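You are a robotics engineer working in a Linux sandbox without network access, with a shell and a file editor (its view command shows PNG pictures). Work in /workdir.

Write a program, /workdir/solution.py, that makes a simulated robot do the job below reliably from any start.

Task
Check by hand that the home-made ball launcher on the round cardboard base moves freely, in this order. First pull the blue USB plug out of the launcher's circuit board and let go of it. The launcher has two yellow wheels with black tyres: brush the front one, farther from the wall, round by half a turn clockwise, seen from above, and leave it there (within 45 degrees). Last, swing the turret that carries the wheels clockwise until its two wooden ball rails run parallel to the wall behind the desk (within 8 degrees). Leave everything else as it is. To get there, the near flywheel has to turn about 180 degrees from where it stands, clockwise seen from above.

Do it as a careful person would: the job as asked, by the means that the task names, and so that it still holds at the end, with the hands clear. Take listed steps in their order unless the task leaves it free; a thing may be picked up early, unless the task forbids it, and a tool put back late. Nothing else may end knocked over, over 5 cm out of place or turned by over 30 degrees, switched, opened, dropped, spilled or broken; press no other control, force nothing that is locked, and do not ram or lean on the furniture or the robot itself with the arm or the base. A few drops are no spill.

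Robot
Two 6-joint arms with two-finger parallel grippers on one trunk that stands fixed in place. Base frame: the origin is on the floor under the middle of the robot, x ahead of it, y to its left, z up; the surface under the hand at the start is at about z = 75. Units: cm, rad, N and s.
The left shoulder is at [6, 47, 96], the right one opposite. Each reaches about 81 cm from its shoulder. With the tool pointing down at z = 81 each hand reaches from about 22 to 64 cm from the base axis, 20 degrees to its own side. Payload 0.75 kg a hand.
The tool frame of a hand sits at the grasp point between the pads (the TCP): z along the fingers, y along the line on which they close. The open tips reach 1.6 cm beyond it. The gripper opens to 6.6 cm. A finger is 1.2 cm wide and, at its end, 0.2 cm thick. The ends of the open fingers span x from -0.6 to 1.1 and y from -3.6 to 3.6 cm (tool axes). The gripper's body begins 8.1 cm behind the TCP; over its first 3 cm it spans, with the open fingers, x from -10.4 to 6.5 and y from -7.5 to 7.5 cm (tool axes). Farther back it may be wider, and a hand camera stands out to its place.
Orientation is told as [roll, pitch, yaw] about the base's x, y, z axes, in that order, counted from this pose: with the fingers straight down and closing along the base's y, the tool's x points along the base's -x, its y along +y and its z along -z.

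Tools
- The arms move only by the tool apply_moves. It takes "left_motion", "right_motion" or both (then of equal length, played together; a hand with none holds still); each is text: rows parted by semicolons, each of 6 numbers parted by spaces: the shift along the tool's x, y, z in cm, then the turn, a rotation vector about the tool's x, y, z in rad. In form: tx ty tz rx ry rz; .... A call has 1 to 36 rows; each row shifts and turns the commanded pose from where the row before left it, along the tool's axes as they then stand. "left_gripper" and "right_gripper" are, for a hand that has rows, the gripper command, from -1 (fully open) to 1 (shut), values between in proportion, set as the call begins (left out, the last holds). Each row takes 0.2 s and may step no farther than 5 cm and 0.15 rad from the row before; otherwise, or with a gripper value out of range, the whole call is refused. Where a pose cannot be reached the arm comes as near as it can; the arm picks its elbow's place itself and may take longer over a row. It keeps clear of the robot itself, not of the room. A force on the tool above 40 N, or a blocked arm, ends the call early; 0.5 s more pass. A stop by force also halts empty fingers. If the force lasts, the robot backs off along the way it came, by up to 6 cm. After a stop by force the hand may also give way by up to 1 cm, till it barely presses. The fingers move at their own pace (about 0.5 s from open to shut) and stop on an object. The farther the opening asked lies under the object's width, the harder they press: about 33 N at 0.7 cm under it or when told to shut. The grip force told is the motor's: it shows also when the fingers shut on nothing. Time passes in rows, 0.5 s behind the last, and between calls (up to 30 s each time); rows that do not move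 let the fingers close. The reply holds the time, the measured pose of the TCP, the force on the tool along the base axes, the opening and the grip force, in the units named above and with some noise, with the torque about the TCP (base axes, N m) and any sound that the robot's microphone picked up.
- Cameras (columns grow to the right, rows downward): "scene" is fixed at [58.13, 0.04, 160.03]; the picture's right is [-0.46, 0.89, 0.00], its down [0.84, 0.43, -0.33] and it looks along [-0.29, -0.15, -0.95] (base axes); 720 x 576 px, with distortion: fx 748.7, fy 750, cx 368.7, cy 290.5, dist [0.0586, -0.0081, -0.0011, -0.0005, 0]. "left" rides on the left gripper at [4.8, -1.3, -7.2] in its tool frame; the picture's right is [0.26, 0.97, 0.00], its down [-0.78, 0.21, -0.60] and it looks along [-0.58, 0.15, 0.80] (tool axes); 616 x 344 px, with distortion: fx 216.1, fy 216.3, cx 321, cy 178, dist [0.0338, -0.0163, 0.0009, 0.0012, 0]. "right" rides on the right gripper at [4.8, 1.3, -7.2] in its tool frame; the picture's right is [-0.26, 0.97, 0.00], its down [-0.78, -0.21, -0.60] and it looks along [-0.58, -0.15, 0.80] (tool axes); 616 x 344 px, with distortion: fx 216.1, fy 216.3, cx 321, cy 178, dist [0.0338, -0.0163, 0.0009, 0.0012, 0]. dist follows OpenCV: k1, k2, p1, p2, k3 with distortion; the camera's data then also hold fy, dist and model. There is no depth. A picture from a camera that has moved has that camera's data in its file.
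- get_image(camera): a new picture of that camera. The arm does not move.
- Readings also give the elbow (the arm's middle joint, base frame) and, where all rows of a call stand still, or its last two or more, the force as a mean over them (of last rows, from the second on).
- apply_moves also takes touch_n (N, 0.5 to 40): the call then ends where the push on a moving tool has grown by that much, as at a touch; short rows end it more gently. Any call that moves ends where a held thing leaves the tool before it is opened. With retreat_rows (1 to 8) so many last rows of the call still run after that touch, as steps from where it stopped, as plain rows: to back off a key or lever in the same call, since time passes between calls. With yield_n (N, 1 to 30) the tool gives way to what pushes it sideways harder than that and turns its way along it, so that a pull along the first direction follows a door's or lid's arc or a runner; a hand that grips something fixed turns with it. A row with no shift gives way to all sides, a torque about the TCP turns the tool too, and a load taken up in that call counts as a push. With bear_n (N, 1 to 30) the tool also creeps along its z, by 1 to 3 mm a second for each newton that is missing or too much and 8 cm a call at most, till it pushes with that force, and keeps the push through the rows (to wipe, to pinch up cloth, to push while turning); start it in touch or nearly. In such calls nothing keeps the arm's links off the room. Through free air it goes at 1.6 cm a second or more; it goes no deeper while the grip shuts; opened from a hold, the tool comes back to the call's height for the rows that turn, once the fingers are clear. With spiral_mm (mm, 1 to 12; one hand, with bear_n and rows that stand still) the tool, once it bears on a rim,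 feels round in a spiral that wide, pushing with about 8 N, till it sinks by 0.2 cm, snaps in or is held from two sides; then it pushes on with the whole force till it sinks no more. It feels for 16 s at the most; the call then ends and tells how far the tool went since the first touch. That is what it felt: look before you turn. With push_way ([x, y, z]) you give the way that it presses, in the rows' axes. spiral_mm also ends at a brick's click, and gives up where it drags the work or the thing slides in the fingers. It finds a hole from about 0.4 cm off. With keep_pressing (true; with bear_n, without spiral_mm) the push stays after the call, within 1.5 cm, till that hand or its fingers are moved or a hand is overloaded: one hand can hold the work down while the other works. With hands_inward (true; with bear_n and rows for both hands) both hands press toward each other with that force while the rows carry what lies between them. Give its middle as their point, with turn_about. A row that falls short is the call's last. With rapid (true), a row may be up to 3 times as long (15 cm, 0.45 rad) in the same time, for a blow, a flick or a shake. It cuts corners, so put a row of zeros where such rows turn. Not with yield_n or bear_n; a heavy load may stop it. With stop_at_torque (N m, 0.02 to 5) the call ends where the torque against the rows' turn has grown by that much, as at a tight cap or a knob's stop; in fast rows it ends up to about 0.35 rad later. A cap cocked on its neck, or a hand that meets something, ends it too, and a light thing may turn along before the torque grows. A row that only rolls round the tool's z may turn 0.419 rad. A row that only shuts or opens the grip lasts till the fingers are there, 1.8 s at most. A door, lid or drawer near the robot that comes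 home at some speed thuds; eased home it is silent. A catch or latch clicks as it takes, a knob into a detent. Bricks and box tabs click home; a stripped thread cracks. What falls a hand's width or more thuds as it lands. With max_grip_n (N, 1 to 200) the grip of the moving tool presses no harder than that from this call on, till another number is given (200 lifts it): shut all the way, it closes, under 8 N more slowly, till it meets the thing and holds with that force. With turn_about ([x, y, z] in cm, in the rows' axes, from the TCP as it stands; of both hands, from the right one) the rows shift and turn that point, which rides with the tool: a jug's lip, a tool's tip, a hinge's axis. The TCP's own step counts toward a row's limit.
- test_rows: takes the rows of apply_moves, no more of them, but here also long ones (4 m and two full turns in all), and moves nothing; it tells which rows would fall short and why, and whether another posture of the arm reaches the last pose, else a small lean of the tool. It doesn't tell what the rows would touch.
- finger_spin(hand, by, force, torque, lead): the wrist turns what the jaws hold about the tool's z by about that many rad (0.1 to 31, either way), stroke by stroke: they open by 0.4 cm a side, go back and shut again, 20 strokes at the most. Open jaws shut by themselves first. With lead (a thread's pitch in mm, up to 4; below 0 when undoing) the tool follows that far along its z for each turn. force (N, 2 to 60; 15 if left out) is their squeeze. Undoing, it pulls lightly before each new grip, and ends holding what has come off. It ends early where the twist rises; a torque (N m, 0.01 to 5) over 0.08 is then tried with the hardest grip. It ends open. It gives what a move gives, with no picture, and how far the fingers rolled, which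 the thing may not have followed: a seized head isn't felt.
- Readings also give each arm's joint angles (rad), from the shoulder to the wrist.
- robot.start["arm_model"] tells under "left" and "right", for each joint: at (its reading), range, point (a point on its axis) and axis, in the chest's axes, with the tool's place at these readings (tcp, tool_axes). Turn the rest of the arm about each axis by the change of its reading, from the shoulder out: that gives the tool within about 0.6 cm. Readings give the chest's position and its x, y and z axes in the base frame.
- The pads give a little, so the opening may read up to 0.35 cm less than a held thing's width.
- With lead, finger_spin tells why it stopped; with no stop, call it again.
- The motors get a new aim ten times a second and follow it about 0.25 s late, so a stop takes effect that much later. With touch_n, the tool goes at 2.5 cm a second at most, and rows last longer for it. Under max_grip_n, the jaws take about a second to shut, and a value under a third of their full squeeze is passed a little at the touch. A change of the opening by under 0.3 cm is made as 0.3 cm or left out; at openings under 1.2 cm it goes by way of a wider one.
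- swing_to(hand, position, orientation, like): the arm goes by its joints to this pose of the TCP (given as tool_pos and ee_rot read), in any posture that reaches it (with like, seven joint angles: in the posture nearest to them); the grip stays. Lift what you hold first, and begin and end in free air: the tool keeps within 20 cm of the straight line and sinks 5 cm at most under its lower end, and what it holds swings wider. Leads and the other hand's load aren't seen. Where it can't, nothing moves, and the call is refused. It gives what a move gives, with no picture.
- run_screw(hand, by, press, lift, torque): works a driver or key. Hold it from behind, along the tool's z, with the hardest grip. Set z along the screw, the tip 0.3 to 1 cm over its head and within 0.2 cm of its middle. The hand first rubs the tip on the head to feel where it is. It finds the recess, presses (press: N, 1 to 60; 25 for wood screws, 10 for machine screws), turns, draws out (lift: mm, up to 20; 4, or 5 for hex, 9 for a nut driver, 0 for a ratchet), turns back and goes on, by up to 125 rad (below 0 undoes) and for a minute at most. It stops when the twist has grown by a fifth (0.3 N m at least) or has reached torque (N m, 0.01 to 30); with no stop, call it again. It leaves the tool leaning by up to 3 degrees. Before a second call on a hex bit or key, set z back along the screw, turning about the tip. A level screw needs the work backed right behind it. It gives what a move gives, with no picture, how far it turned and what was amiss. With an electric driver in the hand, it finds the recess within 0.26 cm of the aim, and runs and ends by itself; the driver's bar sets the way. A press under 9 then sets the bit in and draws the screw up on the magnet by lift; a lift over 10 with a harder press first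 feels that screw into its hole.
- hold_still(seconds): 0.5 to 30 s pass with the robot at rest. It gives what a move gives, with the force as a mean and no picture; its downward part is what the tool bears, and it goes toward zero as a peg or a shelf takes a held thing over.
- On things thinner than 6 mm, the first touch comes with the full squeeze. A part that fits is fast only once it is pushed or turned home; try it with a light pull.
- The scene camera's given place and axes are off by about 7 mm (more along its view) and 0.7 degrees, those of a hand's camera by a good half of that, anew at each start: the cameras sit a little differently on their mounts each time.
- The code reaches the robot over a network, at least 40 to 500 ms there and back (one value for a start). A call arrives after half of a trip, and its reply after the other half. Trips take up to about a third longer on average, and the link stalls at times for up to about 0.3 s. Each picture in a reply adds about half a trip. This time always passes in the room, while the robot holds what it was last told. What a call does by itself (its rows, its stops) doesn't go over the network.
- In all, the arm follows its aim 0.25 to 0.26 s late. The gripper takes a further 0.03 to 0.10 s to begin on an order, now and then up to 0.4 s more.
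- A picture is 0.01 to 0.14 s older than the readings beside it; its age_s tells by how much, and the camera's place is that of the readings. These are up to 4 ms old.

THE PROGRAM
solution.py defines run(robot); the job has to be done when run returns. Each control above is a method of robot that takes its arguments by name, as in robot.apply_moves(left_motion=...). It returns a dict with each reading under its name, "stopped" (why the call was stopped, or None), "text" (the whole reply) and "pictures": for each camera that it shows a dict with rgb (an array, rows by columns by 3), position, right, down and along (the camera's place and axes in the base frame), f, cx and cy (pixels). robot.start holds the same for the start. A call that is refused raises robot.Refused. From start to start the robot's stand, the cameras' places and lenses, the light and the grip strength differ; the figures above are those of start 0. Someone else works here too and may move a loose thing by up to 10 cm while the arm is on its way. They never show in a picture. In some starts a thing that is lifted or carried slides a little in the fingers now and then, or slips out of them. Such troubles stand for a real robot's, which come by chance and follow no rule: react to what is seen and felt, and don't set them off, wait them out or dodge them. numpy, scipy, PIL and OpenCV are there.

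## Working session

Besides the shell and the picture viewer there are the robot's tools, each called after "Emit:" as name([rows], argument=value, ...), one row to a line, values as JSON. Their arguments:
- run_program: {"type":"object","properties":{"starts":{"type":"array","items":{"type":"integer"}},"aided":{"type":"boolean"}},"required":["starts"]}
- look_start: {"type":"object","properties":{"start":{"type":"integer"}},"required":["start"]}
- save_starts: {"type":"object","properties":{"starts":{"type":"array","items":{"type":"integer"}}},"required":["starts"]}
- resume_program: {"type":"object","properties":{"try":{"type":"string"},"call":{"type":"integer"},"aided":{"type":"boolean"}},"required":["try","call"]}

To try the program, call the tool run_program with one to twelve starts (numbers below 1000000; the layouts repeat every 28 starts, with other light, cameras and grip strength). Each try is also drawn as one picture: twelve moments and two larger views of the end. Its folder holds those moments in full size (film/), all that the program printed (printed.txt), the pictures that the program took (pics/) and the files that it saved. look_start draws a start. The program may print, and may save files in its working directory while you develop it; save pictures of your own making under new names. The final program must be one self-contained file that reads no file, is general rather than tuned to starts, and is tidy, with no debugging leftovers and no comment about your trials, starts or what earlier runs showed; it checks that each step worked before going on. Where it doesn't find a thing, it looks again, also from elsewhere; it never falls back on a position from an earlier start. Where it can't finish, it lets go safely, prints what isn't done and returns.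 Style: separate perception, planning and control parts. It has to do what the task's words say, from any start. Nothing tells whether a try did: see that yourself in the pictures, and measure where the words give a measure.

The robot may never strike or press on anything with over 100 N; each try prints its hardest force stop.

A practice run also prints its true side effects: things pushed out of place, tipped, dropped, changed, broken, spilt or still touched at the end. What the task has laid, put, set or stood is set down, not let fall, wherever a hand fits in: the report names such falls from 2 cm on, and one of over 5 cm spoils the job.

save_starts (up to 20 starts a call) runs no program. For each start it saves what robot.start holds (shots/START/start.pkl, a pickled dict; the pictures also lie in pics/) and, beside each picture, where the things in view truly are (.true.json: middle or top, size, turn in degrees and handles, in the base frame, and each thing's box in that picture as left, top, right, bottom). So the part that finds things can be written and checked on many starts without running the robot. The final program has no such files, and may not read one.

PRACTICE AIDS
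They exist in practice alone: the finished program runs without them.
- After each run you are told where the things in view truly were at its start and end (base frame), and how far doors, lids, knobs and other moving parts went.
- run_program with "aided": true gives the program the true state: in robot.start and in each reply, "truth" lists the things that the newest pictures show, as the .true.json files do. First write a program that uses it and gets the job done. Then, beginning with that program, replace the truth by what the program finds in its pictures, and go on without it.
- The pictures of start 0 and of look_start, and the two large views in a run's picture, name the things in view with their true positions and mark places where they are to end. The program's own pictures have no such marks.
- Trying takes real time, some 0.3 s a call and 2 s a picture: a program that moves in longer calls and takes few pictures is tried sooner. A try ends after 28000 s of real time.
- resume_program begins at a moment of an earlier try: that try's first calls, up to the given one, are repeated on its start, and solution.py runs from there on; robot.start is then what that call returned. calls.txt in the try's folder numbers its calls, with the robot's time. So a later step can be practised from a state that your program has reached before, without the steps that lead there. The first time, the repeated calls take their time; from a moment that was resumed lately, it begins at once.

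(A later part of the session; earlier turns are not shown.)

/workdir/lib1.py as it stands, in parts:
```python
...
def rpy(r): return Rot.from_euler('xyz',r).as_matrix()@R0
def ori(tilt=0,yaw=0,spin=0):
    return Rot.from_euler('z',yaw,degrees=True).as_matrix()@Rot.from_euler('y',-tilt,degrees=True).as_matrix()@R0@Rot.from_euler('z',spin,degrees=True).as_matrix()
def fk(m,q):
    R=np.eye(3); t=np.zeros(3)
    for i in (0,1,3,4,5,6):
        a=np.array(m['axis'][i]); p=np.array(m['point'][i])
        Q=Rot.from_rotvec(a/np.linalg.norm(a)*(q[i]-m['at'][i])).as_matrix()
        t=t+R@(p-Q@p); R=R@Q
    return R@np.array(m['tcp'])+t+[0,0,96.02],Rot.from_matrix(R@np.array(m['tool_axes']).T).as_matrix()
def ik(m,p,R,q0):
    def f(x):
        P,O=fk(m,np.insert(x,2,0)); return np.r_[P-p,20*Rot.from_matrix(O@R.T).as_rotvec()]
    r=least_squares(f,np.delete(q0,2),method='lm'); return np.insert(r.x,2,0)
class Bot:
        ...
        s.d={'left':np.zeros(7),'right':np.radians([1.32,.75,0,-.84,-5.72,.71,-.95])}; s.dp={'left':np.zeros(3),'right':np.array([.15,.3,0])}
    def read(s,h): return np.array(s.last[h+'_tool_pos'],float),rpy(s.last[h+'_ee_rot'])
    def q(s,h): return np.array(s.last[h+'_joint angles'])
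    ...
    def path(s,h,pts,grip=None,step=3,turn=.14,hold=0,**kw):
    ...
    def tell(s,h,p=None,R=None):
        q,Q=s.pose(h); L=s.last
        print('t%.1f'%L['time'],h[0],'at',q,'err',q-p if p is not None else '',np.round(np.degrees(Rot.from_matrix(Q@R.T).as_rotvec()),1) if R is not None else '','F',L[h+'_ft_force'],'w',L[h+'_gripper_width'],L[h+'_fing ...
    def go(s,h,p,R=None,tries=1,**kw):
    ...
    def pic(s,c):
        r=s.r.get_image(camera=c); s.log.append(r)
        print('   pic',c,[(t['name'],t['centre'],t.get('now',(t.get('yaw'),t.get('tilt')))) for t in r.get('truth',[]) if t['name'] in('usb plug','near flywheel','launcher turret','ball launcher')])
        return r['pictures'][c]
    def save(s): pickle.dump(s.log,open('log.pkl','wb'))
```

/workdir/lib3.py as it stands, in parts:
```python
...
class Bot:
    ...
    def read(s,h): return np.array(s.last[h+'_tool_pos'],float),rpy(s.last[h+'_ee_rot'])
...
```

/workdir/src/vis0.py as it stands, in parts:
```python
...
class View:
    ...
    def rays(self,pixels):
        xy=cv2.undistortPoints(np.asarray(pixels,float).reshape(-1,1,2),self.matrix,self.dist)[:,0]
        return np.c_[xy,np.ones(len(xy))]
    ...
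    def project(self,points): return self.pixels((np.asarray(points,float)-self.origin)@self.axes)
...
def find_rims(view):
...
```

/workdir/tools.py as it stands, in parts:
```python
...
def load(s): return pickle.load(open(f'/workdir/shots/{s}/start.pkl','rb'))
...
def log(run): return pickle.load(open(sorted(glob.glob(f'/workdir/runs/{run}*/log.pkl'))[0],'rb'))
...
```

View /workdir/v/a.png

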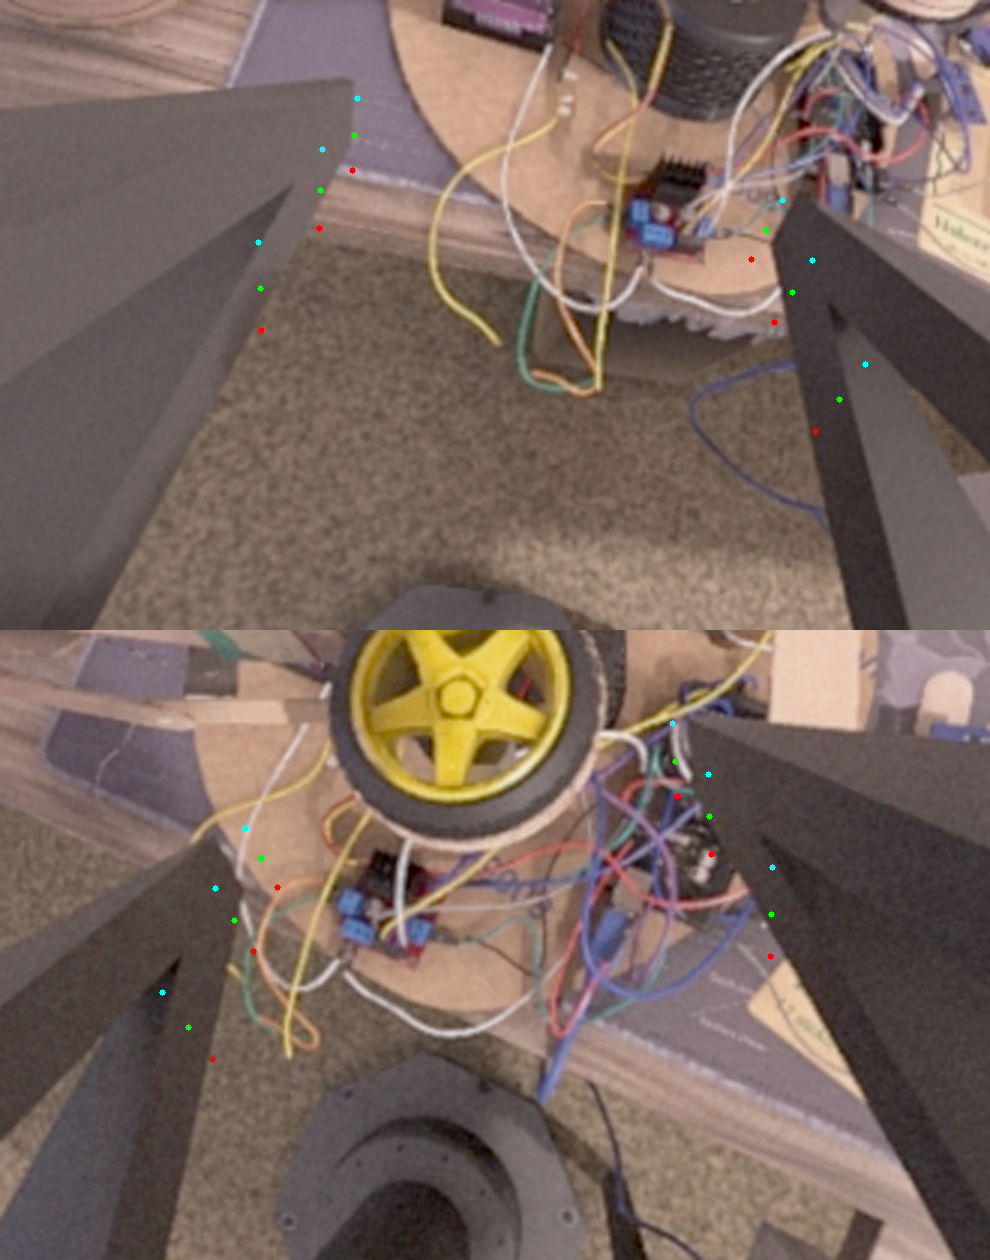

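```bash
cd /workdir && cat > src/fingfit.py <<'E'
import sys; sys.path.insert(0,'src')
from vis0 import *
from tools import *
from lib1 import rpy
from scipy.optimize import minimize
np.set_printoptions(precision=2,suppress=True,linewidth=170)
def toolview(p,r,c):
    v=View(p);R=rpy(r[c+'_ee_rot']);t=np.array(r[c+'_tool_pos']); v.origin=R.T@(v.origin-t); v.axes=R.T@v.axes; return v
def edges(m,w,n=24):
    xa,ya,ux,uy,xb,ix=m; s=np.linspace(.15,1,n)[:,None]; out=[]
    for g in(1,-1):
        A=np.array([xa,w+ya,1.6]);B=np.array([xb,w,1.6])
        out+=[(A+s*2.6*np.array([ux,uy,-1]))*[1,g,1],(B+s*4.5*np.array([ix,0,-1]))*[1,g,1],(A+np.linspace(.15,.85,n)[:,None]*(B-A))*[1,g,1]]
    return np.array(out)
def dist(E,px):
    out=[]
    for e,q in zip(E,px):
        if len(q)==0: continue
        d=e[-1]-e[0];d/=np.linalg.norm(d); q=np.array(q); k=np.linalg.norm(q[:,None]-e,axis=2).argmin(1)
        out.append((q-e[k])@[-d[1],d[0]])
    return np.concatenate(out)
L=log('012');last=None;P=[]
for r in L:
    if 'time' in r: last=r
    for c,p in (r.get('pictures') or {}).items(): P.append(toolview(p,last,c))
obs=[(P[5],[[(400,120),(500,128.3)],[(404,143),(482.7,300)],[(400,120),(404,143)],[(243.3,158.3),(170,214.3)],[(250.3,175),(224,300)],[(243.3,158.3),(250.3,175)]]),
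 (P[0],[[(396.7,154),(460,196)],[(387.7,171),(414,300)],[(396.7,154),(387.7,171)],[(247.3,116),(130,127.3)],[(247.7,137.3),(162.7,300)],[(247.3,116),(247.7,137.3)]])]
def res(x):
    return np.concatenate([dist(v.project(edges(x[:6],3.3)-x[6+3*i:9+3*i]),np.array(o)-.33) for i,(v,o) in enumerate(obs)]+[x[6:]/.5])
f=least_squares(res,[.6,.1,.4,.4,-.4,-.1]+[0]*6);print(f.x,f.fun)
m=f.x[:6]
def grads(v):
    g=cv2.GaussianBlur(np.log(v.rgb.astype(np.float32)+20),(0,0),1.0)
    return cv2.Sobel(g,cv2.CV_32F,1,0)/8,cv2.Sobel(g,cv2.CV_32F,0,1)/8
def score(v,G,E,T):
    px=v.project(E[None]-T[:,None,None]); d=px[:,:,-1]-px[:,:,0]; d/=np.linalg.norm(d,axis=-1,keepdims=True)
    sh=px.shape[:-1]; q=px.reshape(len(T),-1,2).astype(np.float32)
    gx,gy=[cv2.remap(g,q,None,cv2.INTER_LINEAR).reshape(sh+(3,)) for g in G]
    n=np.linalg.norm(gx*d[:,:,None,1:]-gy*d[:,:,None,:1],axis=-1); t=np.linalg.norm(gx*d[:,:,None,:1]+gy*d[:,:,None,1:],axis=-1)
    return ((n*n-t*t)/(n*n+t*t+.04**2)).mean(2)@np.array([1,1,.3]*2)/4.6
def fit(v,G,E):
    best=np.zeros(3)
    for step,n in((.15,(7,7,13)),(.05,(3,3,4)),(.015,(3,3,3))):
        T=best+np.stack(np.meshgrid(*[np.arange(-k,k+1)*step for k in n]),-1).reshape(-1,3)@v.axes.T
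        s=score(v,G,E,T);best=T[s.argmax()]
    return best,s.max()
V=[]
for s in range(28):
    st=load(s)
    for c in('left','right'): V.append((toolview(st['pictures'][c],st,c),st[c+'_gripper_width']/2))
GG=[grads(v) for v,w in V]
for it in range(3):
    F=[fit(v,G,edges(m,w)) for (v,w),G in zip(V,GG)]; T=np.array([f[0] for f in F]); S=np.array([f[1] for f in F])
    print('m',np.round(m,3),'mean',T.mean(0),'L',T[::2].mean(0),'R',T[1::2].mean(0),'sd cam',np.array([t@v.axes for t,(v,w) in zip(T,V)]).std(0),'score',S.mean(),S.min())
    T0=T-np.r_[T.mean(0)[0],0,0]; m=m-np.array([1,0,0,0,1,0])*T.mean(0)[0]
    m=minimize(lambda m:-np.mean([score(v,G,edges(m,w),t[None])[0] for (v,w),G,t in zip(V,GG,T0)]),m,method='Powell',options=dict(maxfev=300)).x
print(np.round(m,3),T[:6],S)
E
python src/fingfit.py
```

```text
[ 1.   -0.06 -2.86  8.86  0.09 -0.19 -0.01 -0.07  1.05  0.01  0.05  0.41] [-0.01 -1.51  0.01 -0.45  1.05 -0.11 -0.01 -3.08  2.21 -0.57 -0.33  0.68  0.52 -1.33 -0.34  2.6  -2.05 -0.96 -0.13  0.5  -2.94  3.34 -0.09 -3.28 -0.01 -0.15  2.09  0.01
  0.1   0.82]
m [ 1.   -0.06 -2.86  8.86  0.09 -0.2 ] mean [ 0.12 -0.03  0.26] L [0.17 0.07 0.17] R [ 0.08 -0.13  0.35] sd cam [0.3  0.35 0.72] score 0.4761225470987189 0.3709338917741006
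m [ 0.88 -0.07 -2.86  8.86 -0.03 -0.2 ] mean [-0.   -0.06  0.29] L [0.09 0.05 0.16] R [-0.1  -0.18  0.41] sd cam [0.27 0.34 0.77] score 0.4763420602671832 0.37202060740740966
m [ 0.88 -0.07 -2.85  8.86 -0.03 -0.2 ] mean [ 0.02 -0.07  0.27] L [0.12 0.03 0.14] R [-0.09 -0.18  0.4 ] sd cam [0.28 0.34 0.78] score 0.47615341438701425 0.3734661454342357
[ 0.86 -0.07 -2.85  8.86 -0.04 -0.2 ] [[-0.06  0.13  0.54]
 [-0.35 -0.41  2.02]
 [ 0.59  0.14 -0.04]
 [-0.09 -0.28  0.38]
 [-0.61  0.38 -0.36]
 [ 0.33 -0.15  0.29]] [0.5  0.44 0.43 0.5  0.46 0.46 0.45 0.54 0.43 0.46 0.45 0.48 0.42 0.41 0.42 0.53 0.56 0.46 0.38 0.42 0.37 0.52 0.51 0.5  0.46 0.47 0.48 0.45 0.47 0.57 0.43 0.54 0.46
 0.49 0.54 0.55 0.46 0.43 0.45 0.45 0.52 0.55 0.4  0.52 0.43 0.47 0.41 0.46 0.53 0.53 0.4  0.53 0.5  0.56 0.51 0.58]
```

```bash
cd /workdir && python - <<'E'
s=open('src/fingfit.py').read()
s=s[:s.index('def edges')]+'''
def edges(m,w,side,n=24):
    s=np.linspace(.15,1,n)[:,None]; out=[]
    for g,(xa,ya,ux,xb,yb,ix) in zip((side,-side),m[:12].reshape(2,6)):
        A=np.array([xa,w+ya,m[12]]);B=np.array([xb,w+yb,m[12]])
        out+=[(A+s*2.2*np.array([ux,.35,-1]))*[1,g,1],(B+s*4.5*np.array([ix,0,-1]))*[1,g,1],(A+np.linspace(.15,.85,n)[:,None]*(B-A))*[1,g,1]]
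    return np.array(out)
'''+s[s.index('def dist'):s.index('def res')]+'''
obs[1]=(obs[1][0],obs[1][1][3:]+obs[1][1][:3])
def res(x):
    return np.concatenate([dist(v.project(edges(np.r_[x[:12],1.6],3.3,1-2*i)-x[12+3*i:15+3*i]),np.array(o)-.33) for i,(v,o) in enumerate(obs)]+[x[12:]/.5,x[[1,4,7,10]]/.05])
f=least_squares(res,[.6,0,.3,-.2,0,-.2]*2+[0]*6);print(f.x,abs(f.fun).max())
m=np.r_[f.x[:12],1.6]
'''+s[s.index('def grads'):s.index('V=[]')]+'''
V=[]
for s in range(28):
    st=load(s)
    for c in('left','right'): V.append((toolview(st['pictures'][c],st,c),st[c+'_gripper_width']/2,1 if c=='right' else -1))
GG=[grads(v[0]) for v in V]
for it in range(3):
    F=[fit(v,G,edges(m,w,sd)) for (v,w,sd),G in zip(V,GG)]; T=np.array([f[0] for f in F]); S=np.array([f[1] for f in F])
    print('m',np.round(m,3),'mean',T.mean(0),'L',T[::2].mean(0),'R',T[1::2].mean(0),'sd cam',np.array([t@v[0].axes for t,v in zip(T,V)]).std(0),'score',S.mean(),S.min())
    mu=T.mean(0)*[1,0,1]; T0=T-mu; m[[0,3,6,9]]-=mu[0]; m[12]-=mu[2]
    m[:12]=minimize(lambda x:-np.mean([score(v,G,edges(np.r_[x,m[12]],w,sd),t[None])[0] for (v,w,sd),G,t in zip(V,GG,T0)]),m[:12],method='BFGS',options=dict(maxiter=8,eps=2e-3)).x
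print(repr(np.round(m,3).tolist()),T[:6],S)
pickle.dump((m,T),open('fing.pkl','wb'))
for i in (0,1,2,3,4,5,6,7,8):
    print([np.round(fit(P[i],grads(P[i]),edges(m,3.3,-1 if i<4 else 1))[0],2)] if i<6 else '')
'''
open('src/fingfit.py','w').write(s)
E
python src/fingfit.py
```

```text
[ 1.03 -0.    0.24  0.03  0.02 -0.14  0.99 -0.01  0.13  0.1   0.03 -0.23 -0.02 -0.02  0.92  0.02 -0.01  0.32] 2.091708036525869
m [ 1.03 -0.01  0.24  0.03  0.02 -0.14  0.99 -0.01  0.13  0.1   0.03 -0.23  1.6 ] mean [ 0.12 -0.04  0.2 ] L [ 0.17 -0.    0.19] R [ 0.08 -0.09  0.21] sd cam [0.25 0.29 0.57] score 0.7833902803159986 0.6479725449579549
m [ 0.91 -0.01  0.23 -0.11  0.02 -0.14  0.89  0.    0.11 -0.02  0.03 -0.23  1.4 ] mean [ 0.02 -0.04 -0.05] L [ 0.06 -0.01 -0.03] R [-0.02 -0.07 -0.06] sd cam [0.24 0.26 0.62] score 0.7904981418756156 0.603353466612324
m [ 0.89 -0.02  0.23 -0.14  0.02 -0.13  0.88  0.    0.1  -0.04  0.03 -0.23  1.45] mean [ 0.   -0.04  0.01] L [ 0.06 -0.01 -0.04] R [-0.06 -0.07  0.06] sd cam [0.24 0.27 0.63] score 0.7933670746745678 0.6023883412467606
[0.888, -0.02, 0.23, -0.144, 0.025, -0.127, 0.878, 0.002, 0.099, -0.046, 0.028, -0.226, 1.439] [[-0.05  0.12  0.27]
 [-0.17 -0.07  0.66]
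 [ 0.72 -0.16 -1.26]
 [-0.02 -0.25  0.11]
 [-0.55  0.3  -0.22]
 [ 0.45 -0.04 -0.29]] [0.86 0.86 0.75 0.89 0.73 0.84 0.75 0.86 0.76 0.92 0.84 0.79 0.77 0.88 0.65 0.79 0.84 0.62 0.6  0.74 0.66 0.81 0.79 0.87 0.79 0.83 0.85 0.8  0.8  0.91 0.78 0.76 0.75
 0.79 0.78 0.9  0.72 0.81 0.85 0.76 0.78 0.76 0.74 0.83 0.81 0.72 0.72 0.84 0.81 0.86 0.75 0.73 0.79 0.77 0.85 0.91]
[array([-0.09,  0.02,  0.09])]
[array([-0.09,  0.13,  0.14])]
[array([-0.07,  0.02,  0.18])]
[array([-0.18, -0.06,  0.08])]
[array([-0.11, -0.11,  0.74])]
[array([-0.18, -0.02,  0.72])]
```

```bash
cd /workdir && python - <<'E'
import sys; sys.path.insert(0,'src')
from vis0 import *
from tools import *
from lib1 import rpy,fk
np.set_printoptions(precision=2,suppress=True,linewidth=170)
am=load(0)['arm_model']['right'];d=np.radians([1.32,.75,0,-.84,-5.72,.71,-.95]);T=np.array([-.15,-.05,.7])
for run in('006','012','014'):
  last=None
  for r in log(run):
    if 'time' in r: last=r
    for c,p in (r.get('pictures') or {}).items():
        if c!='right': continue
        v=View(p);R=rpy(last[c+'_ee_rot']);t=np.array(last[c+'_tool_pos']);P,O=fk(am,np.array(last['right_joint angles'])+d)
        v.origin=P+O@(R.T@(v.origin-t)+T); v.axes=O@R.T@v.axes
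        rims=sorted(find_rims(v),key=lambda x:x[0][0])
        if not rims: continue
        W=rims[0][0];e=P+O@[-.1,0,1.45]-W; tr={t['name']:t for t in r['truth']}['near flywheel']
        print(run,last['time'],'W-true',W-tr['centre'],'r %.2f az %.0f h %.2f'%(np.hypot(*e[:2]),np.degrees(np.arctan2(e[1],e[0]))%360,e[2]),tr['now'])
E
```

```text
006 21.0 W-true [ 0.29 -0.51  1.29] r 0.55 az 85 h 4.84 -0.0
006 23.1 W-true [ 0.24 -0.55  1.3 ] r 2.32 az 288 h 0.69 -0.0
006 30.1 W-true [ 0.22 -0.41  1.34] r 2.25 az 291 h 0.59 -0.0
006 31.8 W-true [ 0.28 -0.4   1.33] r 2.41 az 266 h 0.16 -18.8
006 33.2 W-true [ 0.26 -0.41  1.27] r 2.41 az 238 h 0.11 -42.4
006 34.7 W-true [ 0.2  -0.31  1.35] r 2.65 az 209 h 0.15 -69.3
006 36.2 W-true [ 0.35 -0.33  1.4 ] r 2.65 az 178 h 0.56 -70.7
006 37.6 W-true [ 0.23 -0.43  1.36] r 2.33 az 146 h 0.62 -70.7
006 39.1 W-true [ 0.27 -0.5   1.28] r 2.66 az 115 h 0.67 -70.7
006 42.4 W-true [ 0.26 -0.48  1.31] r 2.46 az 115 h 2.03 -70.7
012 27.2 W-true [-0.13 -0.28  1.5 ] r 14.88 az 223 h 3.33 -0.0
012 29.8 W-true [ 0.23 -0.41  1.45] r 4.50 az 216 h 5.00 -0.0
012 31.6 W-true [ 0.33 -0.44  1.34] r 4.39 az 213 h 5.17 -0.0
012 34.4 W-true [ 0.2  -0.41  1.32] r 2.66 az 254 h 0.11 1.5
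012 36.0 W-true [ 0.35 -0.44  1.39] r 2.67 az 262 h 0.09 11.2
012 37.9 W-true [ 0.34 -0.36  1.4 ] r 2.84 az 233 h 0.13 11.2
012 39.8 W-true [ 0.34 -0.38  1.31] r 2.82 az 204 h 0.16 11.2
012 41.7 W-true [ 0.39 -0.43  1.3 ] r 2.81 az 177 h 0.17 11.2
012 43.6 W-true [ 0.34 -0.38  1.3 ] r 3.14 az 181 h 0.72 13.7
012 46.8 W-true [ 0.25 -0.39  1.34] r 2.94 az 259 h 1.35 13.7
012 49.1 W-true [ 0.22 -0.44  1.34] r 2.97 az 261 h 0.11 18.9
012 51.0 W-true [ 0.2  -0.27  1.37] r 3.01 az 236 h 0.16 19.1
012 53.2 W-true [ 0.31 -0.33  1.31] r 2.88 az 208 h 0.14 19.0
012 55.2 W-true [ 0.35 -0.34  1.3 ] r 2.81 az 181 h 0.16 19.4
012 57.3 W-true [ 0.3  -0.49  1.28] r 2.92 az 185 h 1.28 20.3
012 58.7 W-true [ 0.29 -0.38  1.44] r 4.61 az 219 h 6.02 20.3
014 14.3 W-true [ 0.3  -0.38  1.45] r 4.47 az 213 h 5.21 -0.0
014 19.6 W-true [ 0.29 -0.43  1.43] r 1.48 az 224 h 0.07 0.7
014 21.2 W-true [ 0.25 -0.4   1.43] r 1.47 az 217 h 0.09 -4.7
014 22.9 W-true [ 0.31 -0.44  1.32] r 1.64 az 206 h 0.12 -12.1
014 24.6 W-true [ 0.19 -0.4   1.31] r 1.84 az 198 h 0.16 -16.7
014 26.6 W-true [ 0.14 -0.4   1.44] r 1.84 az 199 h 1.45 -17.6
014 35.8 W-true [ 0.29 -0.37  1.32] r 2.32 az 230 h 0.14 -15.8
014 37.5 W-true [ 0.33 -0.4   1.37] r 2.34 az 220 h 0.10 -24.9
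014 39.1 W-true [ 0.28 -0.34  1.38] r 2.42 az 209 h 0.11 -34.0
014 40.8 W-true [ 0.23 -0.32  1.42] r 2.57 az 199 h 0.12 -41.8
014 42.9 W-true [ 0.22 -0.37  1.43] r 2.58 az 196 h 2.30 -42.7
014 49.8 W-true [ 0.31 -0.39  1.35] r 3.36 az 228 h 0.35 -42.7
014 51.5 W-true [ 0.31 -0.39  1.29] r 3.55 az 217 h 0.16 -42.7
014 53.1 W-true [ 0.3  -0.33  1.32] r 3.80 az 207 h 0.05 -42.7
014 54.8 W-true [ 0.23 -0.33  1.35] r 3.94 az 199 h 0.07 -42.7
014 56.9 W-true [ 0.33 -0.37  1.42] r 4.03 az 199 h 2.01 -42.7
```

```bash
cd /workdir && python - <<'E'
import sys; sys.path.insert(0,'src')
from vis0 import *
from tools import *
from lib1 import rpy,fk,ik,ori,Rot
np.set_printoptions(precision=2,suppress=True,linewidth=170)
AM=load(0)['arm_model'];print(AM['right']['range'],AM['left']['range'])
W=np.array([48.1,.1,91.35])
q0={'right':np.array([1.194,.34,0,1.922,-1.143,.946,-1.101]),'left':np.array([0.976,.819,0,1.792,-1.953,.77,-.569])}
def chk(n,h,d,t,y):
    out=[]
    for sh in((0,0,0),(5,0,0),(5,5,0)):
        p=W+d+sh;R=ori(t,y,180);q=ik(AM[h],p,R,q0[h]);e=np.linalg.norm(fk(AM[h],q)[0]-p); out.append('%s%s'%(q[[1,3,4,5,6]],'!' if e>.05 else ''))
    print(n,t,y,*out)
for t,y in((45,35),(45,15),(45,0),(55,10),(35,20)): chk('wheel','right',[0,-2.4,1.2],t,y)
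for t,y in((50,20),(50,0)): chk('handle','right',[2,-8,-3],t,y)
chk('S1','right',[-12,-8,3],62,5);chk('S2','right',[-4,-3,7],58,15);chk('S3','right',[-8,-11,9],50,20);chk('plug','right',[-3.6,-6,-14.2],58,0)
chk('L1','left',[-15,10,4],60,-5);chk('L2','left',[-10,2,8],52,-10);chk('hold','left',[-2,8.5,-14.3],60,-8)
# left calibration from run 012
obs=[];last=None
for r in log('012'):
    if 'time' in r: last=r
    p=(r.get('pictures') or {}).get('left')
    if p: obs.append((p,np.array(last['left_joint angles'])))
am=AM['left'];T=np.array([-.1,.04,.12])
def view(p,q,d):
    v=View(p);t,R=fk(am,q);P,O=fk(am,q+np.insert(d,2,0));v.origin=P+O@(R.T@(v.origin-t)+T);v.axes=O@R.T@v.axes;return v
d=np.zeros(6)
for it in range(3):
    M=[]
    for p,q in obs:
        v=view(p,q,d);r=sorted(find_rims(v),key=lambda x:np.linalg.norm(x[0]-W))
        if r: M.append((p,q,(r[0][0]-v.origin)@v.axes))
    def res(x): return np.concatenate([(lambda v:(v.origin+v.axes@m-x[6:])/.15)(view(p,q,x[:6])) for p,q,m in M]+[x[:6]/np.radians([1.2,1.2,1.2,3,3,3])])
    f=least_squares(res,np.r_[d,W]);d=f.x[:6];print(len(M),np.degrees(d),f.x[6:]-W,f.fun[:-6]*.15)
off=f.x[6:]-W
def tri(L):
    A=0;b=0
    for i,u in L:
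        v=view(*obs[i],d);r=v.rays([np.array(u)/1.2])[0]@v.axes.T;r/=np.linalg.norm(r);N=np.eye(3)-np.outer(r,r);A=A+N;b=b+N@v.origin
    return np.linalg.solve(A,b)-off
print('corner',tri([(0,(405,100)),(1,(453,157)),(2,(478,125)),(3,(318,127))]),'end',tri([(3,(46,112)),(2,(420,27)),(1,(391,103))]))
r=[x for x in log('011') if 31<x.get('time',0)<32][0];P,O=fk(am,np.array(r['left_joint angles'])+np.insert(d,2,0));print('held at',P-off,'z axis',O[:,2],'cam',P+O@[4.8,-1.3,-7.2]-off)
E
```

```text
[[-3.05433, 3.05433], [-1.81514, 1.22173], [0.0, 0.0], [0.03491, 3.10669], [-3.05433, 3.05433], [-1.8326, 2.19911], [-3.05433, 3.05433]] [[-3.05433, 3.05433], [-1.81514, 1.22173], [0.0, 0.0], [0.03491, 3.10669], [-3.05433, 3.05433], [-1.8326, 2.19911], [-3.05433, 3.05433]]
wheel 45 35 [ 0.53  1.46 -0.47  0.42 -2.52] [ 0.64  1.27 -0.3   0.48 -2.74] [ 0.78  1.   -0.32  0.61 -2.7 ]
wheel 45 15 [ 0.6   1.33 -0.77  0.71 -1.97] [ 0.71  1.14 -0.67  0.73 -2.14] [ 0.89  0.79 -0.61  0.89 -2.21]
wheel 45 0 [ 0.7   1.15 -0.81  0.98 -1.77] [ 0.82  0.93 -0.74  1.   -1.92] [ 1.18  0.23 -0.66  1.29 -2.12]
wheel 55 10 [ 0.62  1.4  -1.14  0.74 -1.55] [ 0.71  1.23 -1.06  0.71 -1.71] [ 0.88  0.91 -0.94  0.83 -1.85]
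wheel 35 20 [ 0.63  1.21 -0.44  0.82 -2.35] [ 0.76  0.97 -0.36  0.89 -2.5 ] [ 1.    0.51 -0.34  1.11 -2.52]
handle 50 20 [ 0.54  1.65 -1.23  0.4  -1.61] [ 0.64  1.47 -1.02  0.38 -1.88] [ 0.75  1.25 -0.88  0.49 -1.99]
handle 50 0 [ 0.64  1.46 -1.09  0.77 -1.48] [ 0.74  1.28 -1.01  0.75 -1.64] [ 0.89  1.   -0.92  0.88 -1.75]
S1 62 5 [ 0.35  1.88 -1.38  0.97 -1.07] [ 0.4   1.8  -1.42  0.89 -1.13] [ 0.53  1.58 -1.33  0.94 -1.24]
S2 58 15 [ 0.42  1.56 -1.18  0.72 -1.57] [ 0.51  1.42 -1.12  0.67 -1.7 ] [ 0.65  1.16 -1.02  0.77 -1.81]
S3 50 20 [ 0.11  1.88 -0.93  0.62 -1.85] [ 0.2   1.75 -0.84  0.56 -2.01] [ 0.32  1.57 -0.82  0.65 -2.01]
plug 58 0 [ 0.88  1.55 -1.51  0.85 -0.87] [ 0.94  1.42 -1.5   0.8  -0.98] [ 1.06  1.15 -1.34  0.86 -1.18]
L1 60 -5 [ 0.24  1.99 -1.32  0.99 -1.08] [ 0.29  1.92 -1.36  0.9  -1.14] [ 0.17  2.1  -1.44  0.85 -1.07]
L2 52 -10 [ 0.39  1.51 -0.99  0.94 -1.63] [ 0.46  1.4  -0.95  0.89 -1.74] [ 0.32  1.63 -1.    0.8  -1.68]
hold 60 -8 [ 0.83  1.73 -1.86  0.76 -0.66] [ 0.88  1.59 -1.86  0.68 -0.76] [ 0.81  1.77 -2.06  0.68 -0.57]
3 [-0.    0.47 -0.75 -2.18 -0.8   2.27] [ 1.02 -0.06 -0.11] [ 0.15 -0.01 -0.08  0.14 -0.21 -0.08 -0.29  0.22  0.16]
3 [ 0.   -0.02  0.31 -2.52  2.06 -1.04] [0.91 2.18 0.11] [ 0.02 -0.1  -0.01 -0.04  0.13  0.06  0.02 -0.03 -0.05]
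3 [-0.   -0.8  -2.43 -2.72 -8.5  12.44] [-0.88 -4.28  2.91] [-0.34  0.64  0.23  0.31 -0.62 -0.41  0.03 -0.03  0.18]
corner [47.79  7.91 82.23] end [43.17 21.55 88.83]
held at [46.7  11.46 73.79] z axis [ 0.81 -0.24 -0.54] cam [43.84 15.   81.26]
```

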